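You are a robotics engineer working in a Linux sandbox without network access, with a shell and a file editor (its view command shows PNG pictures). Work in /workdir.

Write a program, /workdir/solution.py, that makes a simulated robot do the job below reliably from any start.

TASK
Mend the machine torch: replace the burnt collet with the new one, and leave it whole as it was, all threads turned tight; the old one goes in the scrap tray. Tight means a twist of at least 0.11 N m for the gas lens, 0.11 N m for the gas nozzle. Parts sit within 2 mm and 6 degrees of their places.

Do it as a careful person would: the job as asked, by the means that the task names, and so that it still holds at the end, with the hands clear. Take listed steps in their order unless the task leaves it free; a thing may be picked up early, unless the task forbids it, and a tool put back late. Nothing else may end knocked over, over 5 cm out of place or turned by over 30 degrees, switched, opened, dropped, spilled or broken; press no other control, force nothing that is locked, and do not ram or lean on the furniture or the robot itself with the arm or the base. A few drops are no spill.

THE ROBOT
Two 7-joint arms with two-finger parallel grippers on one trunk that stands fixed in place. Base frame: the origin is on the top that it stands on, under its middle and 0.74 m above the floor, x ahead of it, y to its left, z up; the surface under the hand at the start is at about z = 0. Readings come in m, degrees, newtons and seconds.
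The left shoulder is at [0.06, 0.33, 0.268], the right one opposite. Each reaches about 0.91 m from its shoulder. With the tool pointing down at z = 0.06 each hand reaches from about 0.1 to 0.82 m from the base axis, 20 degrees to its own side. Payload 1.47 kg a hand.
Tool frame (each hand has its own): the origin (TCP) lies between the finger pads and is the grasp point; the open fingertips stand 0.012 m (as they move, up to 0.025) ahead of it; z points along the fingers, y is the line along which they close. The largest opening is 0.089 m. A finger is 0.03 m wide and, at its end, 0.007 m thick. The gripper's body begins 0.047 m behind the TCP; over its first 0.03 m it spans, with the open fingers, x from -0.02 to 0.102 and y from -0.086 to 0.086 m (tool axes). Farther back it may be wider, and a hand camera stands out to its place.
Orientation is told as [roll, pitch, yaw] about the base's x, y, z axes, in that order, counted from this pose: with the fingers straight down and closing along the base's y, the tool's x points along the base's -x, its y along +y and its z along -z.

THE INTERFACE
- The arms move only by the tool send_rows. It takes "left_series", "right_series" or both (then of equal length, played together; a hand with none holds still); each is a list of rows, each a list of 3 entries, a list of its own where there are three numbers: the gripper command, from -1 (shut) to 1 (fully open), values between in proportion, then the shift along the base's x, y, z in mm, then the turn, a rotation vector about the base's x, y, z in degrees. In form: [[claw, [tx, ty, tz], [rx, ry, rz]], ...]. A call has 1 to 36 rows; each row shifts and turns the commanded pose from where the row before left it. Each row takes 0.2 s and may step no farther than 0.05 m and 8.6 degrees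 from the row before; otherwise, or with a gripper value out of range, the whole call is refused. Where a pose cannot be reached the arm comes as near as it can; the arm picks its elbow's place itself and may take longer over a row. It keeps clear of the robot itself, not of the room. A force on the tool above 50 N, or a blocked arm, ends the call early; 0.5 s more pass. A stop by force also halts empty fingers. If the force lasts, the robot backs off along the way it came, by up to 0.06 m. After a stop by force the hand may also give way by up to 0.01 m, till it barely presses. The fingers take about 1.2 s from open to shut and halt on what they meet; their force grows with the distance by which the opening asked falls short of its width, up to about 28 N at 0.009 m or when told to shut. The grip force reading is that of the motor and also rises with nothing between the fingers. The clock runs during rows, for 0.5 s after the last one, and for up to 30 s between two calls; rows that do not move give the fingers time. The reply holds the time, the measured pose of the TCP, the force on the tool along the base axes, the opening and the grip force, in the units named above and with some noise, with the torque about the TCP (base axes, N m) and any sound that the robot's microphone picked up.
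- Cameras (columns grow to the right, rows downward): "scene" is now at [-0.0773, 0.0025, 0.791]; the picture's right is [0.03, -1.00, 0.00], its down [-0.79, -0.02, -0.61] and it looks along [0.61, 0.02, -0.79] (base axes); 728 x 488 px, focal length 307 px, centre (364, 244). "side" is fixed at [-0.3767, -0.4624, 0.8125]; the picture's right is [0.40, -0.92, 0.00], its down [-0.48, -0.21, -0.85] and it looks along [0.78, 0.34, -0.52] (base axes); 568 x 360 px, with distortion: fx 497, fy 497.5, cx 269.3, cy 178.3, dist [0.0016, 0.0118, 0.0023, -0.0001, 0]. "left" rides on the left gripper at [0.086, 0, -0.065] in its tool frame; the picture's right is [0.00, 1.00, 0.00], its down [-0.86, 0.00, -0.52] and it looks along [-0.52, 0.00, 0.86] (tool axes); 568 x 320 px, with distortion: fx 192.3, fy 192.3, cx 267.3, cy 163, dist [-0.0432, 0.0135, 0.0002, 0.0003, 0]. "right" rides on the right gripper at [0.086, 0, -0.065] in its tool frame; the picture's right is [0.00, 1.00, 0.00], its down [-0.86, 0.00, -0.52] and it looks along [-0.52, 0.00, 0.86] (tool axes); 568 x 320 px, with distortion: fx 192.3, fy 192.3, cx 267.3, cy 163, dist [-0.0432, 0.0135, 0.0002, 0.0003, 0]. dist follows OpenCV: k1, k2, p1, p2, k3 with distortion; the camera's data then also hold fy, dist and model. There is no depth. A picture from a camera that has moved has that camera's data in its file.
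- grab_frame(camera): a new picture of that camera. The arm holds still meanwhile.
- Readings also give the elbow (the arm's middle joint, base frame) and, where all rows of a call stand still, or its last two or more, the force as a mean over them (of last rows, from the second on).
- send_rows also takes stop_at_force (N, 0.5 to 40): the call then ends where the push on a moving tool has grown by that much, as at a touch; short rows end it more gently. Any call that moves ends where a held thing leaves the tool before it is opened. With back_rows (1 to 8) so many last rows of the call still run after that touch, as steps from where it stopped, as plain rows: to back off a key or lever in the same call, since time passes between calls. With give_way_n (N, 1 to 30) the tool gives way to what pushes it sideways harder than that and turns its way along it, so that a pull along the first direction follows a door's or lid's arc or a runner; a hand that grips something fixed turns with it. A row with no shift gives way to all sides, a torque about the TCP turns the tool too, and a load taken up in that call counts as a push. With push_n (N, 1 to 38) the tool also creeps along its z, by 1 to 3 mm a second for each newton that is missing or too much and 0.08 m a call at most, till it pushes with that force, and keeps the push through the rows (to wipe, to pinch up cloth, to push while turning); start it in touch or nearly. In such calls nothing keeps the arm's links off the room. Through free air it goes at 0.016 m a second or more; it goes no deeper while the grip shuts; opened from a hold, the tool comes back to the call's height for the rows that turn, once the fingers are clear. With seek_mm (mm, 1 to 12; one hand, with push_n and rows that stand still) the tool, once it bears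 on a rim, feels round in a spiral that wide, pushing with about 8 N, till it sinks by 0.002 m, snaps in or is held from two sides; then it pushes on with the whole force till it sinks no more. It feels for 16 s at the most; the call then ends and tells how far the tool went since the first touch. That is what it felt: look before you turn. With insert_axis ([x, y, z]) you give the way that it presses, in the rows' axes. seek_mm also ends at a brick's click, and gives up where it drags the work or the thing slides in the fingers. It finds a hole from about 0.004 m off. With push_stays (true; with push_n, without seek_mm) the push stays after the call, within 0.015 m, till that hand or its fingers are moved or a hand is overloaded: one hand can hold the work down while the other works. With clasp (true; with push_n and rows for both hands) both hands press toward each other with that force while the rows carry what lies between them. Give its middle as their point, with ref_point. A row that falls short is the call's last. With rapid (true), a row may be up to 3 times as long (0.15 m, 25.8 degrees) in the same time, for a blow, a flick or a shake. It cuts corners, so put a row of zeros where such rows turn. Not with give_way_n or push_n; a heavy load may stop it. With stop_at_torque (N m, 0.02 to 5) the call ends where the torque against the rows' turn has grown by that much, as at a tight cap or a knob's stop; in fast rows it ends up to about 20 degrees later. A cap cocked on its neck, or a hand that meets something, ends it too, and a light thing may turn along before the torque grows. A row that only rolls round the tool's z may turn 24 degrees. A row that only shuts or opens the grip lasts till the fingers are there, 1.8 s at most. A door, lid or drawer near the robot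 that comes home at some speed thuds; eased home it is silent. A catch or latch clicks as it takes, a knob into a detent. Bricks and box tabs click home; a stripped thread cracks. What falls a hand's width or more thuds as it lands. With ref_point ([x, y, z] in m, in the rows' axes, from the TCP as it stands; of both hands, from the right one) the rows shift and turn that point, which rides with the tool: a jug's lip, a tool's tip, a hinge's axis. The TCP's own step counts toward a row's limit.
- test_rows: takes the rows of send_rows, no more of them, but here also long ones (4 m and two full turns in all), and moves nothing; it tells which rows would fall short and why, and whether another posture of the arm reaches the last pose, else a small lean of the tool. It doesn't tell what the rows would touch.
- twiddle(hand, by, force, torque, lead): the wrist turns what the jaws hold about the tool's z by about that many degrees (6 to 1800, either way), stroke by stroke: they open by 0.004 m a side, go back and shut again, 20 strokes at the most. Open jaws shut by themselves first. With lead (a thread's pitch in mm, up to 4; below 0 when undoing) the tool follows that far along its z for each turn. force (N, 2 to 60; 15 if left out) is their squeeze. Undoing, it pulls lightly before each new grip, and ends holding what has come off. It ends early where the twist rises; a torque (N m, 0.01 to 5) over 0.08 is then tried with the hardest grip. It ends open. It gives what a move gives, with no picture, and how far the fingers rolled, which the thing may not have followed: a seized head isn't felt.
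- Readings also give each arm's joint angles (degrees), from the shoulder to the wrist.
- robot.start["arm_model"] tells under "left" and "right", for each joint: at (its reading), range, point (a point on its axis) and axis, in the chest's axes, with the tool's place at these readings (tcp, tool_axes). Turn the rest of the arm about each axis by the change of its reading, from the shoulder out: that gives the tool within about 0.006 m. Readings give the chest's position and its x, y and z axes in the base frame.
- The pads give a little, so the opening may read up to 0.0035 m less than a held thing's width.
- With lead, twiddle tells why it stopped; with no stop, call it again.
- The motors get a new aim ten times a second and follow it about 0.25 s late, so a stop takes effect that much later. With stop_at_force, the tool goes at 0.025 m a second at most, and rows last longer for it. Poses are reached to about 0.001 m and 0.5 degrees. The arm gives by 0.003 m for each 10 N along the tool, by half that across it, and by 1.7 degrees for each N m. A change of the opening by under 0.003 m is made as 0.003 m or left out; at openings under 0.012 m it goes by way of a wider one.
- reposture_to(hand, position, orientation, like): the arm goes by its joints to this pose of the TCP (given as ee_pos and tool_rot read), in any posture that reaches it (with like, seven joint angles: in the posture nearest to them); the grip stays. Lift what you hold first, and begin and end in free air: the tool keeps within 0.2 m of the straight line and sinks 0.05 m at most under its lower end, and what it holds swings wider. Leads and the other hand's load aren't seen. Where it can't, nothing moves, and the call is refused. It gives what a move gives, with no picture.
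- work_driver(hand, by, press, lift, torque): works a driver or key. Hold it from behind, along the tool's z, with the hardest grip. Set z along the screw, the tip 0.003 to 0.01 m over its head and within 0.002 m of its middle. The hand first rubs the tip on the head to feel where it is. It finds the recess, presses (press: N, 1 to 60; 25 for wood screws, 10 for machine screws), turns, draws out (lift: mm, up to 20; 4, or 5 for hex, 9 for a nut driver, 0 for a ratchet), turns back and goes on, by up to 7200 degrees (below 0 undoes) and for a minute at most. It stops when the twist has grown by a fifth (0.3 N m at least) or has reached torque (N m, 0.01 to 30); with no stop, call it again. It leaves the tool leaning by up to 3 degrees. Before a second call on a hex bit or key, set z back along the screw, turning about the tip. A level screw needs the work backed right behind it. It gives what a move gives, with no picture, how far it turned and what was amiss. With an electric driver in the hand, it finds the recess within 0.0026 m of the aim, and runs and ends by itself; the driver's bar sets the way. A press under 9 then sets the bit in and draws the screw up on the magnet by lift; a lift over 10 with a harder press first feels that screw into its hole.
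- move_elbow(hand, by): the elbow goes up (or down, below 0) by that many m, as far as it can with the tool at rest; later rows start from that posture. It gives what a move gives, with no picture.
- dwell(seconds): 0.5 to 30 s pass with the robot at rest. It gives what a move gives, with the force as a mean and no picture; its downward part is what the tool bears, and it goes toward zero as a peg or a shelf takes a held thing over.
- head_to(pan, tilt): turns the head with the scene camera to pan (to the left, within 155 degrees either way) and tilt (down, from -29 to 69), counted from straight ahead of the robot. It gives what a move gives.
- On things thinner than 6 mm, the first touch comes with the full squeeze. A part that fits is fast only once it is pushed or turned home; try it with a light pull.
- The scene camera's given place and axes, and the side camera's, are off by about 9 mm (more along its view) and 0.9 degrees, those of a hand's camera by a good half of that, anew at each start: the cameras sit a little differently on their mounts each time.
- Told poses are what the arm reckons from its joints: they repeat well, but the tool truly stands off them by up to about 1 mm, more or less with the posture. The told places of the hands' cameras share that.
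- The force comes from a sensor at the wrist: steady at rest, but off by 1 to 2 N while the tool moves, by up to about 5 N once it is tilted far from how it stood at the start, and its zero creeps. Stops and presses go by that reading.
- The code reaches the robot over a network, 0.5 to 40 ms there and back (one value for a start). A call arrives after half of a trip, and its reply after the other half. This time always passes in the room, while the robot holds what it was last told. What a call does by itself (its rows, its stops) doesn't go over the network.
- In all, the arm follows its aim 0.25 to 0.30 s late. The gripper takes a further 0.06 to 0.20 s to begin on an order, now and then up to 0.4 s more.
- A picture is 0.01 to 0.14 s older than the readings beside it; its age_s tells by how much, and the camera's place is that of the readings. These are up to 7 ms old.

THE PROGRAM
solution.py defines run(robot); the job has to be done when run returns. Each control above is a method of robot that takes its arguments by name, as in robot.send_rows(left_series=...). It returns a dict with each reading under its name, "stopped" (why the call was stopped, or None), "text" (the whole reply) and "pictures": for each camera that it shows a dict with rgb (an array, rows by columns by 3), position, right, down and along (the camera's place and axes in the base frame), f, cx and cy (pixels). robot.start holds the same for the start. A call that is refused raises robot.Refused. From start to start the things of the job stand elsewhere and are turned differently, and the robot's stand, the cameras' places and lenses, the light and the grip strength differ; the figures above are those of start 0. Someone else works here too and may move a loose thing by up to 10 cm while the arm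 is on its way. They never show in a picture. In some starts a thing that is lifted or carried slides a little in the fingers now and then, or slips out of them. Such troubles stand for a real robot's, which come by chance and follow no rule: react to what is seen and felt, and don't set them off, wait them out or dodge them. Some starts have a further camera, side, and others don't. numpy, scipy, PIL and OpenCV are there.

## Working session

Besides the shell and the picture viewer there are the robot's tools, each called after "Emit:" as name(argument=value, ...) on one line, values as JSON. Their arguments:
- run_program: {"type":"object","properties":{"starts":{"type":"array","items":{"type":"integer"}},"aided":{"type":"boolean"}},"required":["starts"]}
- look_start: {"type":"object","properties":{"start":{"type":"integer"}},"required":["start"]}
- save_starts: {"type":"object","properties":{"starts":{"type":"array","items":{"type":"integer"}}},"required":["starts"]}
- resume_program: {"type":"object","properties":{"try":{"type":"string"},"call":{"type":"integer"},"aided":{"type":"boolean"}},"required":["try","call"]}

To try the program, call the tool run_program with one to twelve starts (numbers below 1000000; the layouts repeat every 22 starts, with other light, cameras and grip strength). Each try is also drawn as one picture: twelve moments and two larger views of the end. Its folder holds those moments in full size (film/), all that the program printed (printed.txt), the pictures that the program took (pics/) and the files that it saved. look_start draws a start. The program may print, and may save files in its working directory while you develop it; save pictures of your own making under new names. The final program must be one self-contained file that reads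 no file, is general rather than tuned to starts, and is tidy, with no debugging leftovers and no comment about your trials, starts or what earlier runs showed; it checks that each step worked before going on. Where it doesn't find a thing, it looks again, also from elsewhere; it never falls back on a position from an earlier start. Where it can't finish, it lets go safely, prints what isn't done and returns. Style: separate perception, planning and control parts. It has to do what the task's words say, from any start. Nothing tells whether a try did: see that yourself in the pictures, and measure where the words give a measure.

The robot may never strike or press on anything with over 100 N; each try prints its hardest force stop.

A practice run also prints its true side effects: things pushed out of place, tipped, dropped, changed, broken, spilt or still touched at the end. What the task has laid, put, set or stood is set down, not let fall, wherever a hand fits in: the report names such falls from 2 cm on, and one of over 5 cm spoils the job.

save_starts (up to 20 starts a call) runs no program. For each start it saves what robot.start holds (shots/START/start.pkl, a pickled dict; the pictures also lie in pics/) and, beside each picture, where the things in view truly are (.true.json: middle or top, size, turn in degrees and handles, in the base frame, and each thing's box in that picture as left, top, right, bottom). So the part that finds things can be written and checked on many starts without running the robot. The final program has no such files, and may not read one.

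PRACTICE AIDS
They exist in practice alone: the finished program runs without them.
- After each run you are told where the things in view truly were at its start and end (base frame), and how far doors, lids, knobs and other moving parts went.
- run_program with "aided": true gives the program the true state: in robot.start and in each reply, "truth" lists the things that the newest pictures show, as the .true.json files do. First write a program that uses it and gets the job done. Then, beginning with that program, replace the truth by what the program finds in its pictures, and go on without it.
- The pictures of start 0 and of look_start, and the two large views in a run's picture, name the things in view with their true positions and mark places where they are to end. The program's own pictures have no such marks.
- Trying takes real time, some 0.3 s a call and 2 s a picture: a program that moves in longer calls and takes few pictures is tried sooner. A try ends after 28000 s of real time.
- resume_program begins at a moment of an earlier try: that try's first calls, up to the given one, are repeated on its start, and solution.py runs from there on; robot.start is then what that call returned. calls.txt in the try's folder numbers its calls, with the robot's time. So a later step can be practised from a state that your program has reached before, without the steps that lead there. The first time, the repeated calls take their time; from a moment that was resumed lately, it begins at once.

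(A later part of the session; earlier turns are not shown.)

```bash
cd /workdir; cat src/f_eyes.py
```

```text
def finger_pieces(tool, opening):
    """The fingers and their links, as the hand's own camera sees them."""
    tip = 0.0255 - 0.013 * (opening / 0.0887) ** 2

    def slab(side, half, near, far, *backs):
        return block((-half, half), side * (opening / 2 + np.array([near, far])), tip - np.array(backs))

    return [tool(piece) for side in (-1, 1) for piece in (
        slab(side, 0.0125, 0, 0.007, 0, 0.02), slab(side, 0.0145, 0, 0.0125, 0.019, 0.045),
        np.vstack([slab(side, 0.015, 0.002, 0.014, 0.04), slab(side, 0.02, 0.002, 0.034, 0.075)]))]


def agreement(views, thing, pose, others, slack):
    """The likeness over all the views that show the thing, and the pose that they agree on."""
    scores, weights, poses = zip(*(likeness(view, thing, pose, others, slack) for view in views))
    say = np.multiply(weights, np.power(scores, 4)) / np.square([view.depth(pose.place) for view in views]) + 1e-9
    place = np.average([found.place for found in poses], axis=0, weights=say)
    return float(np.dot(scores, weights) / (np.sum(weights) + 0.02)), Pose(place, pose.axes)


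def standing(thing, height=0.0):
    """The ways in which a thing may stand upright at this height."""
    return [Pose.level(0, 0, height, yaw) for yaw in range(0, int(thing.symmetry) or 1, 10)]


def lying(part, height):
    """The ways in which a part may lie on its side at this height."""
    return [Pose.level(0, 0, height - part.bottom(Pose(axes=axes)), yaw) * Pose(axes=axes)
            for axes in part.sides for yaw in range(0, 360, 10)]


def find(views, thing, others, near, radius, rests=None, plausible=None, least=0.55):
    """Where the thing is within the radius, resting in one of these ways; None if it isn't seen."""
    rests, size = rests or standing(thing), np.sqrt(thing.areas.sum())
    height = np.mean([rest(thing.middle)[2] for rest in rests])
    guesses, settled = [], []
    for view in views:
        for pixel, area in view.blobs(thing.colour):
            spot = view.lift(pixel, height)[0]
            due = (size * view.focal[0] / max(view.depth(spot), 0.03)) ** 2
            if apart(spot, near) > radius or not 0.2 < area / due < 4:
                continue
            if any(apart(spot, other) < 0.3 * size for other in settled):
                continue
            for slack in (0.3 * size, 0.1 * size):
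                poses = filter(plausible, (rest.shifted((spot - rest(thing.middle)) * (1, 1, 0)) for rest in rests))
                score, _, pose = max((likeness(view, thing, pose, others, slack) for pose in poses),
                                     key=lambda result: result[0] * min(3 * result[1], 1), default=(0, 0, None))
                if score < least - 0.15:
                    break
                spot = pose(thing.middle)
            else:
                guesses.append(pose)
                settled += [spot] if score > 0.75 else []
    results = [agreement(views, thing, pose, others, 0.008) for pose in guesses]
    score, pose = max(results, key=lambda result: result[0], default=(0.0, None))
    return pose if score > least else None


NEAR, FAR = (3, 1.5, 1.5), (7, 4, 2, 1.5)      # how many pixels away edges are looked for, round by round


def measure(views, thing, pose, frame, spread, others, reaches=NEAR):
    """A thing's pose fitted to its outline, and the share of that found.

    `spread` is how far the given pose may be off: three shifts and three turns along the axes of `frame`.
    """
    spread = np.array(spread, float)

    def pose_from(unknowns):
        change = np.zeros(6)
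        change[spread > 0] = unknowns
        nudge = Pose(change[:3], Rotation.from_rotvec(change[3:], degrees=True).as_matrix())
        return frame * nudge * frame.inverse() * pose

    unknowns, share = fit_outline(views, thing, pose_from, spread[spread > 0], others, reaches)
    return pose_from(unknowns), share


def locate(views, thing, pose, others):
    """The best of several fits of a thing that rests on its ground near this pose, and its share."""
    spread = (0.005, 0.005, 0, 0, 0, 4.0 if thing.symmetry or not upright(pose) else 0)
    return max((measure(views, thing, start, Pose(start(thing.middle)), spread, others, reaches)
                for start in (pose, agreement(views, thing, pose, others, 0.015)[1]) for reaches in (NEAR, FAR)),
               key=lambda fit: fit[1])


def calibrate(views, thing, pose, others):
    """A hand camera's mount and a thing's pose, from views all round it; also the share of its outline found."""
    def pose_from(unknowns):
        return Pose.level(*pose.place[:2] + unknowns[6:8], 0, pose.yaw + unknowns[8])

    spread = [0.006] * 3 + [0.012] * 3 + [0.01, 0.01, 4.0]
    unknowns, share = fit_outline(views, thing, pose_from, spread, others, (7, 5, *NEAR), lambda values: values[:6])
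    return unknowns[:6], pose_from(unknowns), share


def sighting_mount(view, seen, true):
    """The camera's turn that makes a point which it puts at `seen` lie in the direction of `true`."""
    a, b = view.told.inverse()([seen, true])
    return np.concatenate([np.zeros(3), np.cross(a, b) / np.linalg.norm(a) / np.linalg.norm(b)])


ORIGINAL_PARTS = (OLD_COLLET, ELECTRODE, LENS, NOZZLE, GUIDE)


class Eyes:
    """Takes the pictures, and keeps the world and the grips in line with them."""

    def __init__(self, robot, world):
        self.robot, self.world, self.mounts = robot, world, {}
        self.overview = None

    def view(self, camera, own=()):
        return View(self.robot.grab_frame(camera=camera)["pictures"][camera], self.mounts.get(camera), own)

    def hand(self, arm):
        own = finger_pieces(arm.tool, arm.opening)
        return self.view(arm.side, own)

    def scene(self, place):
        tilt = np.degrees(np.arctan2(0.8, np.hypot(*place[:2]) + 0.08))
        self.robot.head_to(pan=heading(place), tilt=float(min(tilt, 68)))
        return self.view("scene")

    def find_torch(self):
        """Looks about with the head till it sees the torch, whose place is then known to a few centimetres."""
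        whole = torch_with(ORIGINAL_PARTS)
        for bearing in (0, 45, -45, 90, -90):
            torch = Pose(turn("z", bearing) @ (0.5, 0, 0))
            for _ in range(2):
                self.overview = self.scene(torch.place)
                leaflet = find([self.overview], LEAFLET, {}, (0, 0), 1.1)
                torch = find([self.overview], whole, {LEAFLET: leaflet} if leaflet else {}, (0, 0), 1.0, least=0.5)
                if torch is None:
                    break
            else:
                self.world.update({TORCH: torch, **{part: torch * Pose(part.seat) for part in ORIGINAL_PARTS}})
                self.find_loose([self.overview], LEAFLET, torch.place, 0.7)
                return
        raise Trouble("the torch is nowhere to be seen")

    def calibrate(self, side, views):
        """Finds how this hand's camera sits on its mount, and tells whether that worked."""
        fitted, rough = self.world.fitted(), self.world[TORCH]
        torch, others = torch_with(fitted), self.world.without(TORCH, *fitted)
        pose = rough if self.mounts else find(views, torch, others, rough.place, 0.08, least=0.5)
        if pose is None:
            return False
        mount, pose, share = calibrate(views, torch, pose, others)
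        if share < 0.55:
            return False
        if not self.mounts:
            self.mounts["scene"] = sighting_mount(self.overview, rough(torch.middle), pose(torch.middle))
            self.overview.remount(self.mounts["scene"])
        self.mounts[side] = mount
        self.world.move(TORCH, pose)
        return True

    def find_loose(self, views, thing, near, radius, held=None, least=0.55):
        """Looks for a thing that stands on the bench, and tells whether it is found."""
        others = {**self.world.without(thing, *self.world.riders(thing)), **(held or {})}

        def faces_the_work(pose):
            return pose.inverse()(self.world[TORCH].place)[1] < 0

        pose = find(views, thing, others, near, radius, None, faces_the_work if thing is LEAFLET else None, least)
        if pose is None:
            return False
        pose = locate(views, thing, pose, others)[0]
        if thing is HOLDER:
            pose = max(pose, pose * Pose.level(0, 0, 0, 180),
                       key=lambda option: agreement(views, thing, option, others, 0.004)[0])
        elif thing in self.world and thing.symmetry == 180 and abs(wrap(pose.yaw - self.world[thing].yaw)) > 90:
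            pose = pose * Pose.level(0, 0, 0, 180)
        self.world.move(thing, pose)
        return True

    def find_anywhere(self, views, thing, near):
        """Looks for a thing wherever it may have ended up, and tells whether it is found."""
        if not isinstance(thing, Part):
            return self.find_loose(views, thing, near, 0.5)
        world, others = self.world, self.world.without(thing)
        if thing in world.fitted() and not any(self.misses(view, thing) for view in views):
            return True
        poses = [world.seat(thing).raised(thing.thread)] + ([world.small_hole()] if thing is ELECTRODE else [])
        for ground, height in GROUNDS.items():
            def on_ground(pose):
                return world.bearer(pose(thing.middle)) is ground

            for rests in (standing(thing, height), lying(thing, height)):
                pose = find(views, thing, others, near, 0.5, rests, on_ground, 0.45)
                if pose:
                    poses.append(locate(views, thing, pose, others)[0])
        score, pose = max(((agreement(views, thing, pose, others, 0.002)[0], pose) for pose in poses),
                          key=lambda option: option[0])
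        if score > 0.5:
            world[thing] = pose
        return score > 0.5

    def misses(self, view, thing, held=None):
        """Whether the view shows the thing's place without the thing."""
        others = {**self.world.without(thing), **(held or {})}
        score, weight, _ = likeness(view, thing, self.world[thing], others, 0.005)
        return weight > 0.15 and score < 0.35

    def track(self, view, held=None):
        """Follows the things on the bench that someone has moved, and tells whether there are any."""
        moved = False
        for thing, pose in self.world.without(TORCH, LEAFLET).items():
            if upright(pose) and pose.place[2] < 0.002 and self.misses(view, thing, held):
                moved |= self.find_loose([view], thing, pose(thing.middle), 0.13, held, 0.65)
        return moved

    def refine(self, views, thing, held=None):
        """Fits the place of a thing, or of the torch with what is on it, to these close views."""
        pose, parts = self.world[thing], self.world.fitted() if thing is TORCH else []
        others = {**self.world.without(thing, *parts), **(held or {})}
        if thing is TORCH:
            pose, share = measure(views, torch_with(parts), pose, pose, (0.0015, 0.0015, 0, 0, 0, 0.5), others)
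        else:
            pose, share = locate(views, thing, pose, others)
        if share > 0.35:
            self.world.move(thing, pose)
        return share > 0.35

    def measure_lean(self, views):
        """Fits how the electrode leans in the holder's hole, and tells whether it is there."""
        hole = self.world.small_hole()
        self.world[ELECTRODE], share = measure(views, ELECTRODE, hole, hole.raised(HOLE_DEPTH / 2),
                                               (0.0003, 0.0003, 0, 3, 3, 0), self.world.without(ELECTRODE), FAR)
        return share > 0.35

    def check_grip(self, arm, view, pressed=False, height_known=False):
        """Corrects the grip by the picture. A part that has slid or been `pressed` may lean, too.

        One picture can't tell a slide down from a shift toward the camera,
        so only a change that is too large for a shift counts as a slide.
        """
        part, pose = arm.load, arm.tool * arm.grip
        shown, most_shift = (ELECTRODE_BAND, 0.0018) if part is ELECTRODE else (part, 0.0012)
        frame = Pose.level(*pose((0, 0, part.pinch)), arm.tool.yaw)
        ahead, _, above = (view.camera.place - pose(shown.middle)) @ frame.axes
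        slope = ahead / max(above, 0.01)    # the shift that looks like a unit of slide

        def fit(start, shift=0.0, slide=0.0, lean=0.0):
            spread = (shift, 0.0007, slide, 0, lean, 0)
            fitted, share = measure([view], shown, start, frame, spread, self.world, (4, 2, 1.5))
            return (fitted, share) if share > 0.35 else (pose, 0.0)

        found, share = pose, 0.0
        if slope > 0.35:
            found, share = max((fit(pose.raised(-slide), slide=0.005) for slide in (0, 0.005, 0.010, 0.015)),
                               key=lambda result: result[1] + 4 * (result[0].place[2] - pose.place[2]))
        shift, lean = slope * (pose.place[2] - found.place[2]), 0.0 if part.thread else 3.0
        shifted, rival = fit(pose.shifted(shift * frame.axes[:, 0]), shift=0.001, lean=lean * pressed)
        if slope < 2 and (height_known or shift < most_shift or rival > share + 0.15):
            found = shifted
        elif lean and shown is part:
            found = fit(found, slide=0.002, lean=lean)[0]
        arm.grip = arm.tool.inverse() * found
```

```bash
cd /workdir; cat src/g_plan.py src/h_arm.py
```

```text
# ----------------------------------------------------------------------------
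# Planning
# ----------------------------------------------------------------------------

FINGER_REACH = 0.0245    # from the TCP to the tips of nearly shut fingers
FINGER_HALF_WIDTH = 0.013
FINGER_ROOM = 0.016      # how much wider than a part the fingers open round it
FULL_OPENING = 0.0887
WRIST_BACK, WRIST_ASIDE, ARM_STRETCH = 0.247, 0.076, 0.632
MOST_SWING = 115.0       # of the hand's camera, from pointing away from the shoulder
MOST_TILT = 65.0


def tool_axes(yaw, tilt=0.0):
    """The fingers point down, tilted toward the camera's side, which lies at `yaw`."""
    return turn("z", yaw) @ turn("y", -tilt) @ np.diag([1.0, -1.0, -1.0])


def tilt_of(tool):
    return float(np.degrees(np.arccos(np.clip(-tool.axes[2, 2], -1, 1))))


def hand_balls(opening):
    """Balls (x, y, z, radius) that fill out the hand, in the tool's frame."""
    balls = [(0.086, 0, -0.068, 0.024), (0.05, 0, -0.085, 0.015),
             (0, 0, -0.13, 0.048), (0, 0, -0.18, 0.045), (0, 0, -0.24, 0.05)]
    for side in (-1, 1):
        balls += [(x, side * (opening / 2 + 0.004), z, 0.0045)
                  for x in (-0.011, 0, 0.011) for z in (0.019, 0.010, 0.001)]
        balls += [(x, side * (opening / 2 + 0.007), -0.012, 0.009) for x in (-0.007, 0.007)]
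        balls += [(0, side * (opening / 2 + 0.013), -0.030, 0.017),
                  (0, side * (opening / 2 + 0.022), -0.058, 0.020), (0, side * 0.02, -0.09, 0.04)]
    return np.array(balls)


def held_balls(part, grip):
    corners = np.vstack([piece[::4] if len(piece) > 8 else piece for piece in part.shape])
    return np.column_stack([grip(corners), np.zeros(len(corners))])


def between(start, end, spin, share):
    """The pose part way along a straight move that turns by `spin` about the vertical."""
    rest = turn("z", -spin) @ end.axes @ start.axes.T
    lean = Rotation.from_rotvec(share * Rotation.from_matrix(rest).as_rotvec()).as_matrix()
    return Pose(start.place + share * (end.place - start.place), turn("z", share * spin) @ lean @ start.axes)


class Planner:
    """Chooses one arm's poses and ways among the things in `world` (thing: pose)."""

    def __init__(self, side, shoulders, world):
        self.side, self.world = side, world
        self.shoulder = shoulders[side]
        self.fixtures = [(HEAD_POST, Pose())] + [(ARM_FOOT, Pose.level(*at[:2])) for at in shoulders.values()]

    def bearing(self, place):
        return heading(place - self.shoulder)

    def swing(self, tool):
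        return wrap(tool.yaw - self.bearing(tool.place))

    def stretch(self, tool):
        """How far the arm's two long links have to span."""
        along = tool.axes[:, 2]
        back = self.shoulder - (tool.place - WRIST_BACK * along)
        axial = back @ along
        return float(np.hypot(np.linalg.norm(back - axial * along) - WRIST_ASIDE, axial))

    def reaches(self, tool):
        return self.stretch(tool) <= ARM_STRETCH and apart(tool.place, self.shoulder) > 0.19

    def gaps(self, tools, balls, skip=()):
        """For each pose, the room between the hand and forearm and each thing but those to skip."""
        centres = []
        for tool in tools:
            wrist = tool((0, 0, -WRIST_BACK))
            forearm = wrist + np.outer((0.12, 0.24, 0.36, 0.48), self.shoulder + 0.2 * UP - wrist)
            centres.append(np.vstack([tool(balls[:, :3]), forearm]))
        centres, radii = np.vstack(centres), np.concatenate([balls[:, 3], np.full(4, 0.055)])
        things = [item for item in self.world.items() if item[0] not in skip] + self.fixtures
        return np.column_stack([(thing.distance(pose.inverse()(centres)).reshape(len(tools), -1) - radii).min(1)
                                for thing, pose in things])

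    def costs(self, tools, opening, skip=(), lift=0.0):
        """How awkward each pose is, with room to rise from it; infinite if it can't be taken."""
        costs = np.full(len(tools), np.inf)
        fit = [k for k, tool in enumerate(tools) if tilt_of(tool) < MOST_TILT and abs(self.swing(tool)) <= MOST_SWING
               and self.reaches(tool) and self.reaches(tool.raised(lift))]
        if fit:
            balls = hand_balls(opening)
            gaps = self.gaps([tools[k].raised(h) for k in fit for h in (0, lift)], balls, skip)
            for k, gap in zip(fit, gaps.reshape(len(fit), 2, -1).min(1)):
                tool = tools[k]
                over_bench = (tool(balls[:, :3])[:, 2] - balls[:, 3]).min()
                if gap.min() > 0.002 and over_bench > -0.001:
                    costs[k] = (4 * (np.maximum(1 - gap / 0.035, 0) ** 2).sum() + (tilt_of(tool) / 12) ** 2
                                + 0.5 * (self.swing(tool) / MOST_SWING) ** 2
                                + max(self.stretch(tool) - 0.60, 0) / 0.04)
        return costs

    def best(self, tools, opening, skip=(), lift=0.0):
        """The least awkward of these poses, and its cost."""
        costs = self.costs(tools, opening, skip, lift)
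        return tools[int(np.argmin(costs))], float(costs.min())

    def room(self, part, pose):
        """For a part with this pose: the opening round it, the things to come close to, and the rise from there."""
        socket = self.world.socket(pose)
        close = {part, socket, *self.world.riders(socket)} if socket else {part}
        return part.width + FINGER_ROOM, close, rise(self.world, part, pose)

    def placing(self, part, grip, berth):
        """The tool's pose that holds the part at this berth, and the cost of it."""
        keyed = (part.symmetry and self.world.socket(berth)) or not upright(berth)
        tools = [berth * Pose(axes=turn("z", spin)) * grip.inverse() for spin in range(0, 1 if keyed else 360, 15)]
        return self.best(tools, *self.room(part, berth))

    def grasp(self, part, pose, berth):
        """The best grasp for taking the part from this pose to this berth, and its cost."""
        chosen = (None, np.inf)
        for tools in grasps(part, pose):
            tool, cost = self.best(tools, *self.room(part, pose))
            if cost < chosen[1]:
                cost += self.placing(part, grip_on(part, pose, tool), berth)[1]
                chosen = min(chosen, (tool, cost), key=lambda option: option[1])
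        return chosen

    def handy_lie(self, part, berth):
        """A pose at a free spot in which to lay a lying part, so that it can be taken on to this berth."""
        pose, spot = self.world[part], self.free_spot(part)
        flat = pose.shifted(-np.array([*pose(part.middle)[:2], part.bottom(pose)]))
        return min((spot * Pose.level(0, 0, 0, yaw) * flat for yaw in range(0, 360, 30)),
                   key=lambda lie: self.grasp(part, pose, lie)[1] + self.grasp(part, lie, berth)[1])

    def within_reach(self, tool):
        """This pose, drawn in toward the shoulder as far as it has to be."""
        inward = turn("z", self.bearing(tool.place)) @ (-0.005, 0, 0)
        while self.stretch(tool) > ARM_STRETCH and apart(tool.place, self.shoulder) > 0.3:
            tool = tool.shifted(inward)
        return tool

    def way(self, start, goal, swing, balls, skip=()):
        """Legs (pose, spin) up, across and down, no higher than keeps the hand clear.

        `swing` is the camera's present swing, with the full turns that the wrist has made.
        """
        spin = wrap(self.bearing(goal.place) - self.bearing(start.place)) + self.swing(goal) - swing
        wanted = np.minimum(self.gaps([start, goal], balls, skip).min(0) - 0.003, 0.025)
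        options = []
        for height in np.arange(min(start.place[2], goal.place[2]), 0.46, 0.03):
            first, second = (self.within_reach(end.raised(max(height - end.place[2], 0))) for end in (start, goal))
            legs = [(first, 0.0), (second, spin), (goal, 0.0)]
            tools = [tool for begin, (end, turning) in zip((start, first, second), legs)
                     for tool in steps(begin, end, turning, 0.012)]
            options.append(((self.gaps(tools, balls, skip) - wanted).min(), legs))
            if options[-1][0] >= 0:
                break
        return max(options, key=lambda option: option[0])[1]

    def rest_pose(self):
        """Out to its own side, clear of the work and of the scene camera's view."""
        bearing = 65.0 * np.sign(self.shoulder[1])
        place = self.shoulder + turn("z", bearing) @ (0.33, 0, 0.15)
        return Pose(place, tool_axes(bearing - 90.0 * np.sign(bearing)))

    def free_spot(self, part):
        """A place near the torch where the part can stand, with room for the hand round it."""
        torch = self.world[TORCH]
        spots = [torch * Pose.level(x, y) for x in np.arange(-0.14, 0.13, 0.02) for y in np.arange(-0.14, 0.15, 0.02)]
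        feet = np.array([spot.place for spot in spots])
        room = np.min([thing.distance(pose.inverse()(feet + 0.005 * UP))
                       for thing, pose in [*self.world.items(), *self.fixtures] if thing is not part], axis=0)
        scores = []
        for spot, gap in zip(spots, room):
            over = Pose(spot.place + 0.15 * UP, tool_axes(0))
            scores.append(min(gap, 0.075) - 0.1 * apart(spot.place, torch.place)
                          - 2 * max(self.stretch(over) - 0.59, 0) - max(0.28 - apart(spot.place, self.shoulder), 0)
                          - max(0.2 - apart(spot.place, (0, 0)), 0))
        return spots[int(np.argmax(scores))]


def steps(start, end, spin, length, angle=8.0):
    """Poses evenly along a straight move, no farther apart than this; the last is its end."""
    rest = Rotation.from_matrix(turn("z", -spin) @ end.axes @ start.axes.T).magnitude()
    count = max(np.linalg.norm(end.place - start.place) / length, (abs(spin) + np.degrees(rest)) / angle, 1)
    count = int(np.ceil(count))
    return [between(start, end, spin, (k + 1) / count) for k in range(count)]


def rise(world, part, pose):
    """How far a part has to rise from this pose till it is free to move sideways."""
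    bearer = world.bearer(pose.place)
    if world.socket(pose) is TORCH:
        return part.seat[2] + part.entry + 0.007 - pose.place[2]
    return max(0.015, bearer.height + 0.008 - pose.place[2]) if bearer in (HOLDER, TRAY) else 0.015


def grasps(part, pose):
    """Lists of grasps of a part, each list with one tilt, the easiest first."""
    if upright(pose):
        for tilt in (0,) if part.thread else (0, 10, 20, 30, 40):
            tips = (0, 0, part.pinch + 0.005 * np.tan(np.radians(tilt)))
            yield [pose * Pose(tips, tool_axes(yaw, tilt)) * Pose((0, 0, -FINGER_REACH))
                   for yaw in range(0, 360, 180 if part.symmetry else 15)]
        return
    # The fingers lean toward a lying part's foot, so that they still point down once it stands.
    footward, hold = heading(-pose.axes[:, 2]), pose((0, 0, part.upper))
    hold[2] = max(hold[2] - 0.008, part.bottom(pose) + 0.0015)
    for tilt in (0, 35, 45, 55):
        for side in (1, -1):
            corner = (-side * FINGER_HALF_WIDTH if tilt else 0, 0, FINGER_REACH)
            yield [Pose(hold, tool_axes(footward + 90 - 90 * side, side * tilt)) * Pose(corner).inverse()]


def grip_on(part, pose, tool):
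    """The part's pose in the tool's frame once the fingers have shut on it and centred it."""
    grip = tool.inverse() * pose
    return grip.shifted((0, -grip((0, 0, part.pinch))[1], 0))
# ----------------------------------------------------------------------------
# Control
# ----------------------------------------------------------------------------

STILL = (np.zeros(3), np.zeros(3))
MOST_ROWS = 36


class Arm:
    """Moves one arm and its gripper. `aim` is the commanded pose and `tool` the measured one."""

    def __init__(self, robot, side, planner):
        self.robot, self.side, self.planner = robot, side, planner
        self.readings = robot.start
        self.aim, self.asked_opening = self.tool, self.opening
        self.load, self.grip = None, None
        model = robot.start["arm_model"][side]
        self.wrist_sense = -np.sign(np.dot(model["axis"][6], model["tool_axes"][2]))

    def reading(self, name):
        return np.array(self.readings[f"{self.side}_{name}"], float)

    @property
    def tool(self):
        axes = Rotation.from_euler("xyz", self.reading("tool_rot"), degrees=True).as_matrix()
        return Pose(self.reading("ee_pos"), axes @ np.diag([-1.0, 1.0, -1.0]))

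    @property
    def opening(self):
        return float(self.reading("width"))

    @property
    def swing(self):
        """The camera's swing from pointing away from the shoulder, as the wrist is wound."""
        wound = self.wrist_sense * self.reading("joint angles")[6]
        return wound + wrap(self.planner.swing(self.tool) - wound)

    def holds(self, part, grip):
        return -0.0033 < self.opening - part.span(grip.axes[1]) < 0.002

    def send(self, moves, **options):
        """Plays (shift, turn) rows, and tells whether something stopped them."""
        claw = float(np.clip(2 * self.asked_opening / FULL_OPENING - 1, -1, 1))
        # The robot takes shifts in tenths of a millimetre, so each row makes up for the one before.
        totals = np.round(np.cumsum([np.zeros(3)] + [shift for shift, _ in moves], axis=0), 4)
        moves = list(zip(np.diff(totals, axis=0), (spin for _, spin in moves)))
        for first in range(0, len(moves), MOST_ROWS):
            batch, before = moves[first:first + MOST_ROWS], self.aim
            rows = [[claw, np.round(1000 * shift, 1).tolist(), spin.tolist()] for shift, spin in batch]
            self.readings = self.robot.send_rows(**{f"{self.side}_series": rows}, **options)
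            for shift, spin in batch:
                self.aim = Pose(self.aim.place + shift,
                                Rotation.from_rotvec(spin, degrees=True).as_matrix() @ self.aim.axes)
            stopped = self.readings["stopped"]
            if stopped and "on the row's line" in stopped:
                way = self.aim.place - before.place
                self.aim = before.shifted(way * ((self.tool.place - before.place) @ way) / (way @ way + 1e-12))
            elif stopped or "push_n" in options or np.linalg.norm(self.aim.place - self.tool.place) > 0.005:
                self.aim = self.tool
            if self.load and not self.holds(self.load, self.grip):
                part, self.load = self.load, None
                raise Setback(f"the {part.name} has left the fingers")
            if stopped:
                return True
        return False

    def follow(self, legs, pace, **options):
        """Goes straight from pose to pose; each leg is (pose, spin about the vertical)."""
        tools = [self.aim]
        for goal, spin in legs:
            tools += steps(tools[-1], goal, spin, pace) + [goal]
        moves = [(b.place - a.place, Rotation.from_matrix(b.axes @ a.axes.T).as_rotvec(degrees=True))
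                 for a, b in zip(tools, tools[1:])]
        return self.send(moves, **options)

    def go(self, legs, pace):
        """Follows the legs through free air. A push may have left the robot's aim off; that is made up for."""
        goal = legs[-1][0]
        for _ in range(2):
            if self.follow(legs, pace):
                raise Setback("the hand has met something")
            miss = np.linalg.norm(self.tool.place - goal.place)
            if miss < 0.0015:
                return
            self.aim, legs = self.tool, [(goal, 0.0)]
        if miss > 0.004:
            raise Setback("the arm has fallen short")

    def move(self, goal):
        self.go([(goal, wrap(goal.yaw - self.aim.yaw))], 0.03)

    def travel(self, goal):
        """Goes round and over the things on the bench to this pose."""
        balls = hand_balls(self.opening)
        if self.load:
            balls = np.vstack([balls, held_balls(self.load, self.grip)])
        self.go(self.planner.way(self.aim, goal, self.swing, balls, {self.load}), 0.03 if self.load else 0.04)

    def feel(self, goal, force, pace=0.005):
        """Goes slowly toward the goal, and tells whether it touched something on the way."""
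        return self.follow([(goal, wrap(goal.yaw - self.aim.yaw))], pace, stop_at_force=force)

    def seek(self, force=6):
        """Feels round in a spiral till the held part sinks, then pushes it home."""
        self.send([STILL] * 2, push_n=force, seek_mm=4, insert_axis=[0, 0, -1])

    def roll(self, degrees, rate, lead=0.0, **options):
        """Turns about the vertical, rising by `lead` for each turn to the left."""
        count = int(np.ceil(abs(degrees) / rate))
        row = (lead * degrees / 360 / max(count, 1) * UP, degrees / max(count, 1) * UP)
        return self.send([row] * count + [STILL], **options)

    def resists_pull(self):
        """Lifts the held part a little, and comes down again if it holds the hand back."""
        self.send([STILL] * 2)
        before = self.reading("force")[2]
        self.send([(0.003 * UP, np.zeros(3)), STILL, STILL])
        resists = self.reading("force")[2] < before - 4
        if resists:
            self.send([(-0.003 * UP, np.zeros(3)), STILL])
        return resists

    def open(self, opening):
        self.load, self.asked_opening = None, opening
        self.send([STILL])

    def shut_on(self, part, grip):
        self.asked_opening = 0.0
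        self.send([STILL])
        if not self.holds(part, grip):
            raise Setback(f"the fingers have missed the {part.name}")
        self.load, self.grip = part, grip
```

```bash
cd /workdir; cat src/i_job.py; cat dev/log.py dev/drop.py dev/build.sh dev/harn.py dev/edit.py
```

```text
# ----------------------------------------------------------------------------
# The job
# ----------------------------------------------------------------------------

TIGHT = 0.11            # N m
FIRM = 2.2 * TIGHT      # the twist aimed at
STROKE = 220.0          # of the wrist, for each grip on a threaded part
SAFE_HEIGHT = 0.082     # over everything loose, wherever someone may have put it
SLIDE_ROOM = 0.018      # under a carried part, in case it slides down in the fingers
CALIBRATION_ROUND = ((-105, 0.23), (-50, 0.19), (0, 0.25), (50, 0.19), (105, 0.23))     # swing, height


class Job:
    def __init__(self, robot):
        start, self.world = robot.start, World()
        shoulders = {side: np.add(start["chest position"], start["arm_model"][side]["point"][0])
                     for side in ("left", "right")}
        self.arms = [Arm(robot, side, Planner(side, shoulders, self.world)) for side in shoulders]
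        self.arm = self.main = None
        self.eyes = Eyes(robot, self.world)
        self.steps = [(GUIDE, self.bench, "take the wire guide off"),
                      (NOZZLE, self.bench, "unscrew the gas nozzle"),
                      (LENS, self.bench, "unscrew the gas lens"),
                      (ELECTRODE, self.holder, "pull the electrode out"),
                      (OLD_COLLET, self.tray, "put the burnt collet in the scrap tray"),
                      (NEW_COLLET, self.seat, "fit the new collet"),
                      (ELECTRODE, self.seat, "fit the electrode"),
                      (LENS, self.seat, "screw the gas lens on"),
                      (NOZZLE, self.seat, "screw the gas nozzle on"),
                      (GUIDE, self.seat, "fit the wire guide")]

    def mend(self):
        try:
            self.survey()
        except Setback as setback:
            print(f"Looking about again, since {setback}.")
            self.survey()
        while self.steps:
            self.transfer(*self.steps[0][:2])
            print(f"Done: {self.steps.pop(0)[2]}.")

    def withdraw(self):
        """Sets down what is still in the hand, and takes the hand away from the work."""
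        if self.arm is None:
            return
        for action in (self.free_hand, self.drop_gently, self.rest):
            try:
                action()
            except (Trouble, Setback, self.arm.robot.Refused) as trouble:
                print(f"While withdrawing: {trouble}.")

    # Where parts go

    def seat(self, part):
        return self.world.seat(part)

    def bench(self, part):
        return self.arm.planner.free_spot(part)

    def holder(self, _):
        return self.world.small_hole()

    def tray(self, _):
        return self.world[TRAY].raised(GROUNDS[TRAY])

    def parking(self, part):
        return self.holder(part) if part is ELECTRODE else self.bench(part)

    def set_aside(self, part, destination):
        """Whether a part that is to come off the torch has ended up where it may stay."""
        pose, bearer = self.world[part], self.world.bearer(self.world[part].place)
        return (destination != self.seat and bearer is self.world.bearer(destination(part).place)
                and (upright(pose) or bearer is TRAY))

    # Looking about

    def survey(self):
        self.eyes.mounts.clear()
        for arm in self.arms:
            arm.move(arm.aim.raised(max(0.4 - arm.aim.place[2], 0)))
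            arm.travel(arm.planner.rest_pose())
        self.eyes.find_torch()
        torch = self.world[TORCH].place
        self.main = min(self.arms, key=lambda arm: arm.planner.stretch(Pose(torch + 0.2 * UP, tool_axes(0))))
        views = [self.eyes.overview, *self.use(self.main)]
        self.eyes.find_loose(views[:1], LEAFLET, torch, 0.7)
        for thing in (TRAY, HOLDER, SLOTTED_BLOCK, NEW_COLLET):
            if not self.eyes.find_loose(views, thing, torch, 0.5) and thing is not SLOTTED_BLOCK:
                self.search(thing, torch)

    def use(self, arm):
        """Brings this arm to the work and the other to rest; returns the views that calibrate its camera."""
        if self.arm not in (None, arm):
            self.rest()
        self.arm, views = arm, []
        while arm.side not in self.eyes.mounts:
            if len(views) > 2 * len(CALIBRATION_ROUND):
                raise Trouble("the torch can't be made out from the hand")
            torch, higher = self.world[TORCH].place, 0.005 * len(views)
            for swing, height in CALIBRATION_ROUND:
                over = Pose(torch + (height + higher) * UP, tool_axes(arm.planner.bearing(torch) + swing))
                arm.travel(arm.planner.within_reach(over))
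                views.append(self.eyes.hand(arm))
            self.eyes.calibrate(arm.side, views)
        return views

    def rest(self):
        self.arm.travel(self.arm.planner.rest_pose())

    def search(self, thing, near):
        """Looks for a thing from places all round where it was, and then with the head."""
        arm, views = self.arm, []
        for swing, ahead, aside in ((0, 0, 0), (-90, 0, 0.12), (90, 0, -0.12), (0, 0.15, 0), (0, -0.2, 0)):
            bearing = arm.planner.bearing(near)
            place = turn("z", bearing) @ (ahead, aside, 0.28) + (*near[:2], 0)
            tool = arm.planner.within_reach(Pose(place, tool_axes(bearing + swing)))
            if np.isfinite(arm.planner.best([tool], arm.opening)[1]):
                arm.travel(tool)
                views.append(self.eyes.hand(arm))
                if len(views) > 1 and self.eyes.find_anywhere(views, thing, near):
                    return
        self.rest()
        if not self.eyes.find_anywhere([self.eyes.scene(near), *views], thing, near):
            raise Trouble(f"the {thing.name} is nowhere to be seen")

    # Moving parts

    def transfer(self, part, destination):
        for attempt in range(7):
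            try:
                if attempt:
                    self.recover(part)
                if not upright(self.world[part]) and not self.set_aside(part, destination):
                    self.stand_up(part)
                if not self.set_aside(part, destination):
                    self.shift(part, destination)
                return
            except Setback as setback:
                print(f"Trying again, since {setback}.")
        raise Trouble(f"the {part.name} could not be moved")

    def shift(self, part, destination):
        self.pick(part, destination)
        self.put(part, destination)

    def stand_up(self, part):
        """Parks a fallen part. If no hand can stand it up as it lies, it is first laid down another way."""
        if not np.isfinite(self.choose(part, self.parking)[2]):
            berth = self.arm.planner.handy_lie(part, self.parking(part))
            self.shift(part, lambda _: berth)
        self.shift(part, self.parking)

    def recover(self, part):
        """Empties the hand, and finds out where the part is."""
        near = self.world.get(part, self.arm.tool).place
        self.free_hand()
        self.search(part, near)

    def free_hand(self):
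        """Parks a part that is being carried, or lets go of one that is not, and rises clear."""
        arm, part = self.arm, self.arm.load
        if part and part not in self.world:
            self.put(part, self.parking)
        elif part or arm.asked_opening == 0:
            arm.open(arm.opening + FINGER_ROOM)
        arm.move(arm.planner.within_reach(arm.aim.raised(0.05)))

    def drop_gently(self):
        """As a last resort, lowers a part to the bench however it is held."""
        arm = self.arm
        if arm.load:
            arm.travel(Pose(self.bench(arm.load).place + 0.16 * UP, arm.aim.axes))
            arm.feel(arm.aim.raised(-0.15), 2)
            arm.open(arm.opening + FINGER_ROOM)
            self.free_hand()

    def choose(self, part, destination):
        """The arm and the grasp that suit best for taking the part to its destination, and their cost."""
        options = [(arm, *arm.planner.grasp(part, self.world[part], destination(part))) for arm in self.arms]
        return min(options, key=lambda option: option[2] + 3 * (option[0] is not self.main))

    def pick(self, part, destination):
        arm, grasp = self.approach(part, destination)
        leeway = 0.0 if upright(self.world[part]) else 0.003    # beside a lying part the fingers may meet the ground
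        if arm.feel(grasp.raised(-leeway), 4) and (not leeway or arm.tool.place[2] > grasp.place[2] + leeway):
            raise Setback(f"a finger has met something by the {part.name}")
        arm.shut_on(part, grip_on(part, self.world[part], Pose(arm.tool.place, grasp.axes)))
        if part.thread and part in self.world.fitted():
            self.unscrew(part, grasp)
        if arm.feel(arm.aim.raised(max(rise(self.world, part, arm.aim * arm.grip), 0)), 8):
            raise Setback(f"the {part.name} has stuck")
        del self.world[part]
        arm.move(arm.planner.within_reach(arm.aim.raised(SLIDE_ROOM)))

    def approach(self, part, destination):
        """Brings an open hand just over the part; returns the arm, and the grasp as the part is seen from there."""
        for _ in range(4):
            arm, grasp, cost = self.choose(part, destination)
            if not np.isfinite(cost):
                raise Trouble(f"no hand can take the {part.name} where it has to go")
            planned, socket = self.world[part], self.world.socket(self.world[part])
            top, tips = part.top(planned), grasp((0, 0, FINGER_REACH))[2]
            self.use(arm)
            arm.open(part.width + FINGER_ROOM + 0.004)
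            arm.travel(arm.planner.within_reach(grasp.raised(max(top + 0.012, SAFE_HEIGHT) - tips)))
            view = self.eyes.hand(arm)
            if not self.eyes.track(view):
                break
        else:
            raise Setback("things keep moving")
        seen = self.eyes.refine([view], socket or part)
        if part is ELECTRODE and socket is HOLDER:
            seen = self.eyes.measure_lean([view, *self.side_views()])
        if not seen or self.eyes.misses(view, part):
            raise Setback(f"the {part.name} is not where it was")
        grasp = self.world[part] * planned.inverse() * grasp
        arm.move(grasp.raised(top + 0.008 - tips))
        return arm, grasp

    def side_views(self):
        arm, views = self.arm, []
        for tool in [arm.planner.within_reach(arm.aim * Pose((0, aside, 0))) for aside in (-0.05, 0.05)]:
            if np.isfinite(arm.planner.best([tool], arm.opening)[1]):
                arm.travel(tool)
                views.append(self.eyes.hand(arm))
        return views

    def put(self, part, destination):
        arm = self.arm
        goal = self.carry(part, destination)
        socket = self.world.socket(goal * arm.grip)
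        if socket:
            goal = self.insert(part, goal, socket)
        elif arm.feel(goal.raised(0.008), 4) or not arm.feel(goal.raised(-0.010), 2, 0.002):
            raise Setback(f"the {part.name} has not met the ground where it should")
        self.world[part] = goal * arm.grip
        if part.thread and socket:
            self.screw_on(part, goal)
        arm.open(arm.opening + FINGER_ROOM + 0.004)
        clear = part.top(self.world[part]) + 0.012 - arm.aim((0, 0, FINGER_REACH))[2]
        arm.move(arm.planner.within_reach(arm.aim.raised(clear)))
        if self.eyes.misses(self.eyes.hand(arm), part):
            raise Setback(f"the {part.name} is not where it was put")

    def carry(self, part, destination):
        """Brings the held part over its destination; returns the tool's pose that holds it there."""
        arm = self.arm
        for _ in range(4):
            berth = destination(part)
            goal, cost = arm.planner.placing(part, arm.grip, berth)
            if not np.isfinite(cost):
                raise Setback(f"the {part.name} can't be put down from this grasp")
            berth = goal * arm.grip
            height = max(rise(self.world, part, berth) + SLIDE_ROOM, SAFE_HEIGHT - berth.place[2])
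            arm.travel(arm.planner.within_reach(goal.raised(height)))
            view = self.eyes.hand(arm)
            self.eyes.check_grip(arm, view)
            if not self.eyes.track(view, {part: arm.tool * arm.grip}):
                break
        else:
            raise Setback("things keep moving")
        bearer = self.world.bearer(berth.place)
        if bearer:
            before = self.world[bearer]
            if not self.eyes.refine([view], bearer, {part: arm.tool * arm.grip}):
                self.eyes.find_loose([view], bearer, before.place, 0.13)
                raise Setback(f"the {bearer.name} is not where it was")
            berth = self.world[bearer] * before.inverse() * berth
        return berth * arm.grip.inverse()

    def insert(self, part, goal, socket):
        """Lowers the part home, or to the start of its thread; returns the tool's pose that holds it home."""
        arm, berth = self.arm, goal * self.arm.grip
        entry, on_rim = rise(self.world, part, berth), False
        for attempt in range(5):
            if attempt or socket is HOLDER:
                arm.move(goal.raised(entry + 0.004))
                view, before = self.eyes.hand(arm), self.world[socket]
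                self.eyes.check_grip(arm, view, pressed=attempt > 0, height_known=on_rim)
                self.eyes.refine([view], socket, {part: arm.tool * arm.grip})
                berth = self.world[socket] * before.inverse() * berth
                goal = berth * arm.grip.inverse()
            arm.move(goal.raised(entry + 0.008))
            if not arm.feel(goal.raised(part.thread - 0.010), 3, 0.004):
                arm.move(goal.raised(entry))
                raise Setback(f"the {part.name} has met nothing")
            if part is not ELECTRODE and arm.tool.place[2] - goal.place[2] - part.thread > 0.0018:
                arm.seek()
            short = arm.tool.place[2] - goal.place[2] - part.thread
            if short < 0.005:
                arm.grip = goal.raised(short).inverse() * berth
                return goal.raised(short)
            rim = HOLE_DEPTH if socket is HOLDER else part.entry
            on_rim = part is ELECTRODE and abs(short - rim) < 0.008
            if on_rim:
                arm.grip = arm.tool.inverse() * (arm.tool * arm.grip).raised(rim - short)
                goal = berth * arm.grip.inverse()
            arm.move(arm.aim.raised(max(goal.place[2] + entry - arm.aim.place[2], 0.003)))
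        raise Setback(f"the {part.name} has not gone home")

    # Threads

    def rewind(self, part, place, swing):
        """Lets go of a threaded part and takes it again with the wrist turned to this swing."""
        arm, grip = self.arm, self.arm.grip
        arm.open(part.width + 0.014)
        arm.roll(swing - arm.swing, 23)
        arm.move(Pose(place, tool_axes(arm.aim.yaw)))
        arm.shut_on(part, grip)

    def unscrew(self, part, grasp):
        arm, risen = self.arm, 0.0
        for _ in range(12):
            stroke = STROKE / 2 - arm.swing
            arm.roll(stroke, 15, THREAD_PITCH)
            risen += stroke * THREAD_PITCH / 360
            if risen > part.thread and not arm.resists_pull():
                return
            self.rewind(part, grasp.place + min(risen, part.thread) * UP, -STROKE / 2)
        raise Trouble(f"the {part.name} does not come off its thread")

    def screw_on(self, part, goal):
        """Turns the part till it bears well over the twist asked; a smaller margin does if the fingers keep slipping."""
        arm, sunk, twists = self.arm, 0.0, []
        for _ in range(12):
            self.rewind(part, goal.place + max(part.thread - sunk, 0) * UP, STROKE / 2)
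            before, near_seat = arm.swing, sunk > part.thread - 0.8 * THREAD_PITCH
            if arm.roll(-STROKE, 6.5 if near_seat else 12, THREAD_PITCH, stop_at_torque=0.07):
                twists.append(self.tighten())
            sunk += (before - arm.swing) * THREAD_PITCH / 360
            if max(twists, default=0) > (FIRM if len(twists) < 3 else 1.35 * TIGHT):
                if sunk < 0.6 * part.thread:
                    raise Setback(f"the {part.name} has jammed on its thread")
                return
        raise Setback(f"the {part.name} does not come tight")

    def tighten(self):
        """Turns on by small steps; returns the highest twist that the part has borne over two of them."""
        arm, twists, borne = self.arm, [], 0.0
        while borne <= FIRM and len(twists) < 20 and arm.swing > -STROKE / 2 - 20:
            arm.roll(-2, 2)
            twists.append(arm.reading("wrist_torque")[2])
            if len(twists) > 1:
                borne = max(borne, min(twists[-2:]))
            if len(twists) > 3 and np.mean(twists[-4:]) < 0.04:
                break
        return borne


def run(robot):
    job = Job(robot)
    try:
        job.mend()
    except (Trouble, Setback, robot.Refused) as trouble:
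        print(f"Stopped, since {trouble}. Not done: {'; '.join(words for *_, words in job.steps)}.")
    job.withdraw()


# ---- development only: logging
import pickle, time, traceback
np.set_printoptions(precision=4,suppress=True,linewidth=200)
NAMES={ELECTRODE:'pointed tungsten electrode'}
def tname(t): return NAMES.get(t,t.name)
def true_pose(thing,t):
    c=np.array(t['centre']); z=t['foot_top_z'][0]
    if thing is GUIDE: return Pose.level(c[0],c[1],z,t['yaw'])*Pose((0.013,0,0))
    if t['tilt']>20: return Pose(c,turn('z',t['yaw'])@turn('y',t['tilt']))
    return Pose.level(c[0],c[1],z,t['yaw'])
# ---- hooks
import builtins
def print(*a):
    with open('log.txt','a') as f: builtins.print(*a,file=f)
    if not str(a[0]).startswith((' ','Done')): builtins.print(*a)
DEV=dict(n=0,seen={},truth={},job=None)
def _mid(thing,pose):
    c=np.vstack(thing.shape); return pose((c.min(0)+c.max(0))/2)
def _off(thing,pose):
    t=DEV['seen'].get(tname(thing))
    lean=np.round(np.degrees(np.arccos(np.clip(pose.axes[2,2],-1,1))),1)
    s=f'{thing.name} at {pose.place} yaw {pose.yaw:.1f} lean {lean}'
    if thing is TORCH:
        t=DEV['seen'].get('insulator ring')
        return s+(f' ERR {np.round(1000*(pose.place-t["centre"])[:2],1)}' if t else '')
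    return s+(f' ERR {np.round(1000*(_mid(thing,pose)-t["centre"]),1)} tyaw {t["yaw"]} ttilt {t["tilt"]}' if t else '')
_init=Job.__init__
def init(self,robot):
    _init(self,robot); DEV['job']=self
    grab=robot.grab_frame
    class R:
        def __getattr__(s,k): return getattr(robot,k)
        def grab_frame(s,camera):
            r=grab(camera=camera); DEV['n']+=1; job=DEV['job']
            DEV['seen']={t['name']:t for t in r.get('truth',[]) if 'centre' in t}
            arm=next((a for a in job.arms if a.side==camera),None)
            for n,t in DEV['seen'].items():
                o=DEV['truth'].get(n)
                if o and n not in DEV.get('touched',()) and np.abs(np.subtract(o['centre'],t['centre'])).max()>0.003: print('   MOVED',n,o['centre'],t['centre'],t['yaw'],t['tilt'])
            DEV['truth'].update(DEV['seen']); DEV['touched']={tname(a.load) for a in job.arms if a.load}
            extra=dict(world={t.name:(p.place,p.axes) for t,p in job.world.items()},mounts=dict(job.eyes.mounts))
            if arm: extra.update(tool=(arm.tool.place,arm.tool.axes),opening=arm.opening,load=arm.load and arm.load.name,grip=arm.load and (arm.grip.place,arm.grip.axes))
            q=dict(r); q['pictures']={k:dict(v,rgb=cv2.imencode('.png',np.asarray(v['rgb']))[1]) for k,v in r['pictures'].items()}
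            tag=traceback.extract_stack()[-4].name
            pickle.dump(dict(q,**extra,tag=tag),open('v%03d.pkl'%DEV['n'],'wb')); print('   v%03d'%DEV['n'],camera,tag)
            return r
    self.eyes.robot=R()
Job.__init__=init
def _wrap(name,which):
    f=getattr(Eyes,name)
    def g(self,*a,**k):
        t0=time.process_time(); r=f(self,*a,**k); th=which(a)
        if name=='check_grip': d=_off(a[0].load,a[0].tool*a[0].grip)
        else: d=_off(th,self.world[th]) if th in self.world else th.name
        print('   *',name,r,d,'cpu %.1f'%(time.process_time()-t0)); return r
    setattr(Eyes,name,g)
for _n,_w in dict(find_torch=lambda a:TORCH,calibrate=lambda a:TORCH,find_loose=lambda a:a[1],find_anywhere=lambda a:a[1],refine=lambda a:a[1],measure_lean=lambda a:ELECTRODE,check_grip=lambda a:None).items(): _wrap(_n,_w)
_misses=Eyes.misses
def misses(self,view,thing,held=None):
    r=_misses(self,view,thing,held)
    if r: print('   * MISSES',_off(thing,self.world[thing]))
    return r
Eyes.misses=misses
_send=Arm.send
def send(self,moves,**o):
    try: return _send(self,moves,**o)
    finally:
        if self.load: DEV.setdefault('touched',set()).add(tname(self.load))
        l=self.readings;h=self.side; st=traceback.extract_stack()
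        extra=' | '.join(x for x in l['text'].split('\n') if not x.startswith(('clock','left_','right_','chest','head','left joints','right joints')))
        print('     ',h[0],'/'.join(f.name for f in st[-4:-1]),len(moves),'t',l['clock'],'p',l[h+'_ee_pos'],'e',np.round(1000*(self.tool.place-self.aim.place),1),'r',l[h+'_tool_rot'],'F',l[h+'_force'],'Tz',l[h+'_wrist_torque'][2],'w',l[h+'_width'],'j',[int(a) for a in l[h+'_joint angles']],extra[:400])
Arm.send=send

# ---- development only: let parts fall on the way, to practise the recovery
_carry=Job.carry
def carry(self,part,destination):
    if 'rng' not in DEV:
        DEV['rng']=np.random.default_rng(int(abs(self.world[TORCH].place[0]*1e7))%100000)
        DEV['plan']=set(DEV['rng'].choice(DROPS,NDROPS,replace=False).tolist()); print('plan',sorted(DEV['plan']))
    k=10-len(self.steps)
    if k in DEV['plan']: DEV['plan'].discard(k); DEV['drop']=True
    return _carry(self,part,destination)
Job.carry=carry
_send2=Arm.send
def send2(self,moves,**o):
    if DEV.pop('drop',False):
        k=int(len(moves)*DEV['rng'].uniform(0.15,0.95)); part=self.load
        _send2(self,moves[:max(k,1)])
        self.load=None; self.asked_opening=self.opening+0.012
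        print('DROP',part.name,(self.tool*self.grip).place)
        _send2(self,(moves[k:]+[STILL]*3)[:3]); self.asked_opening=0.0; _send2(self,[STILL])
        raise Setback(f"the {part.name} has left the fingers")
    return _send2(self,moves,**o)
Arm.send=send2
DROPS,NDROPS=list(range(10)),3
#!/bin/bash
cd /workdir; cat src/*.py "$@" > solution.py; python3 -c "import ast;ast.parse(open('solution.py').read())"
exec(open('/workdir/dev/base.py').read())
exec(open('/workdir/dev/log.py').read().split('# ---- hooks')[0])
import sys
RUNS=sorted(glob.glob('/workdir/runs/018_start*')+glob.glob('/workdir/runs/020_start*'))
THINGS=[HOLDER,TRAY,SLOTTED_BLOCK,LEAFLET,NEW_COLLET,OLD_COLLET,ELECTRODE,LENS,NOZZLE,GUIDE]
BYNAME={t.name:t for t in THINGS}
def without(W,*l): return {t:p for t,p in W.items() if t not in l}
def hv(d,k,mount=None):
    r=load(f'{d}/v{k:03d}.pkl')
    if 'tool' in r:
        tool=Pose(*r['tool']); v=View(r['pic'],mount,finger_pieces(tool,r['opening'])); v.tool=tool
    else: v=View(r['pic'],mount)
    v.r=r; v.side=list(r['pictures'])[0]; v.k=k; return v
def draw(v,pieces,win,s,gam=0.6):
    win=np.array(win); im=Image.fromarray(np.clip(crop(v.image,win)**gam*140,0,255).astype('uint8')); im=im.resize((int(im.width*s),int(im.height*s)),Image.BICUBIC); D=ImageDraw.Draw(im)
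    for p in pieces:
        h=(hull_of(v,p)[1]-win[:2]+.5)*s; D.line([tuple(a) for a in h]+[tuple(h[0])],fill=(0,255,0))
    return im
def around(v,p,h): c=v.project(p)[0].astype(int); return (c[0]-h,c[1]-h,c[0]+h,c[1]+h)
def err(a,b): return np.round([*(1000*(a.place-b.place)[:2]),wrap(a.yaw-b.yaw)],1)
def cal(d):
    c=pickle.load(open(d+'/cal.pkl','rb')); c['torch']=Pose(*c['torch']); return c
def index(d):
    out=[]
    for f in sorted(glob.glob(d+'/v*.pkl')):
        r=pickle.load(open(f,'rb')); out.append((int(f[-7:-4]),list(r['pictures'])[0],r['tag'],r.get('load')))
    return out
def truths(d,upto):
    T={}
    for k in range(1,upto+1): T.update({t['name']:t for t in pickle.load(open(f'{d}/v{k:03d}.pkl','rb')).get('truth',[]) if 'centre' in t})
    return T
def states(d):
    """yield (view, world from truth-ish) for each hand view after calibration"""
    c=cal(d); T=truths(d,7); idx=index(d)
    for k,side,tag,ld in idx:
        r=pickle.load(open(f'{d}/v{k:03d}.pkl','rb')); now={t['name']:t for t in r.get('truth',[]) if 'centre' in t}; T.update(now)
        if k<8 or side!=c['side']: continue
        W={TORCH:c['torch']}
        for th in THINGS:
            if tname(th) in T and th.name!=ld:
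                p=true_pose(th,T[tname(th)])
                if isinstance(th,Part) and apart(p.place,c['torch'](th.seat))<0.004 and p.place[2]>0.08: p=c['torch']*Pose(th.seat)
                W[th]=p
        yield k,tag,ld and BYNAME[ld],W,now,c
ALL={t.name:t for t in THINGS+[TORCH]}
def replay(d,k):
    """a saved view of the logging hook with its world"""
    r=load(f'{d}/v{k:03d}.pkl'); side=list(r['pictures'])[0]
    v=hv(d,k,r['mounts'].get(side)); v.world=World({ALL[n]:Pose(*p) for n,p in r['world'].items()})
    v.load=r.get('load') and ALL[r['load']]; v.grip=v.load and Pose(*r['grip']); return v
def edit(p,*pairs):
    s=open(p).read()
    for a,b in pairs:
        assert s.count(a)==1,(p,a,s.count(a))
        s=s.replace(a,b)
    open(p,'w').write(s)
def between(p,a,b,new):
    s=open(p).read(); i=s.index(a); j=s.index(b,i) if b else len(s)
    open(p,'w').write(s[:i]+new+s[j:])
```

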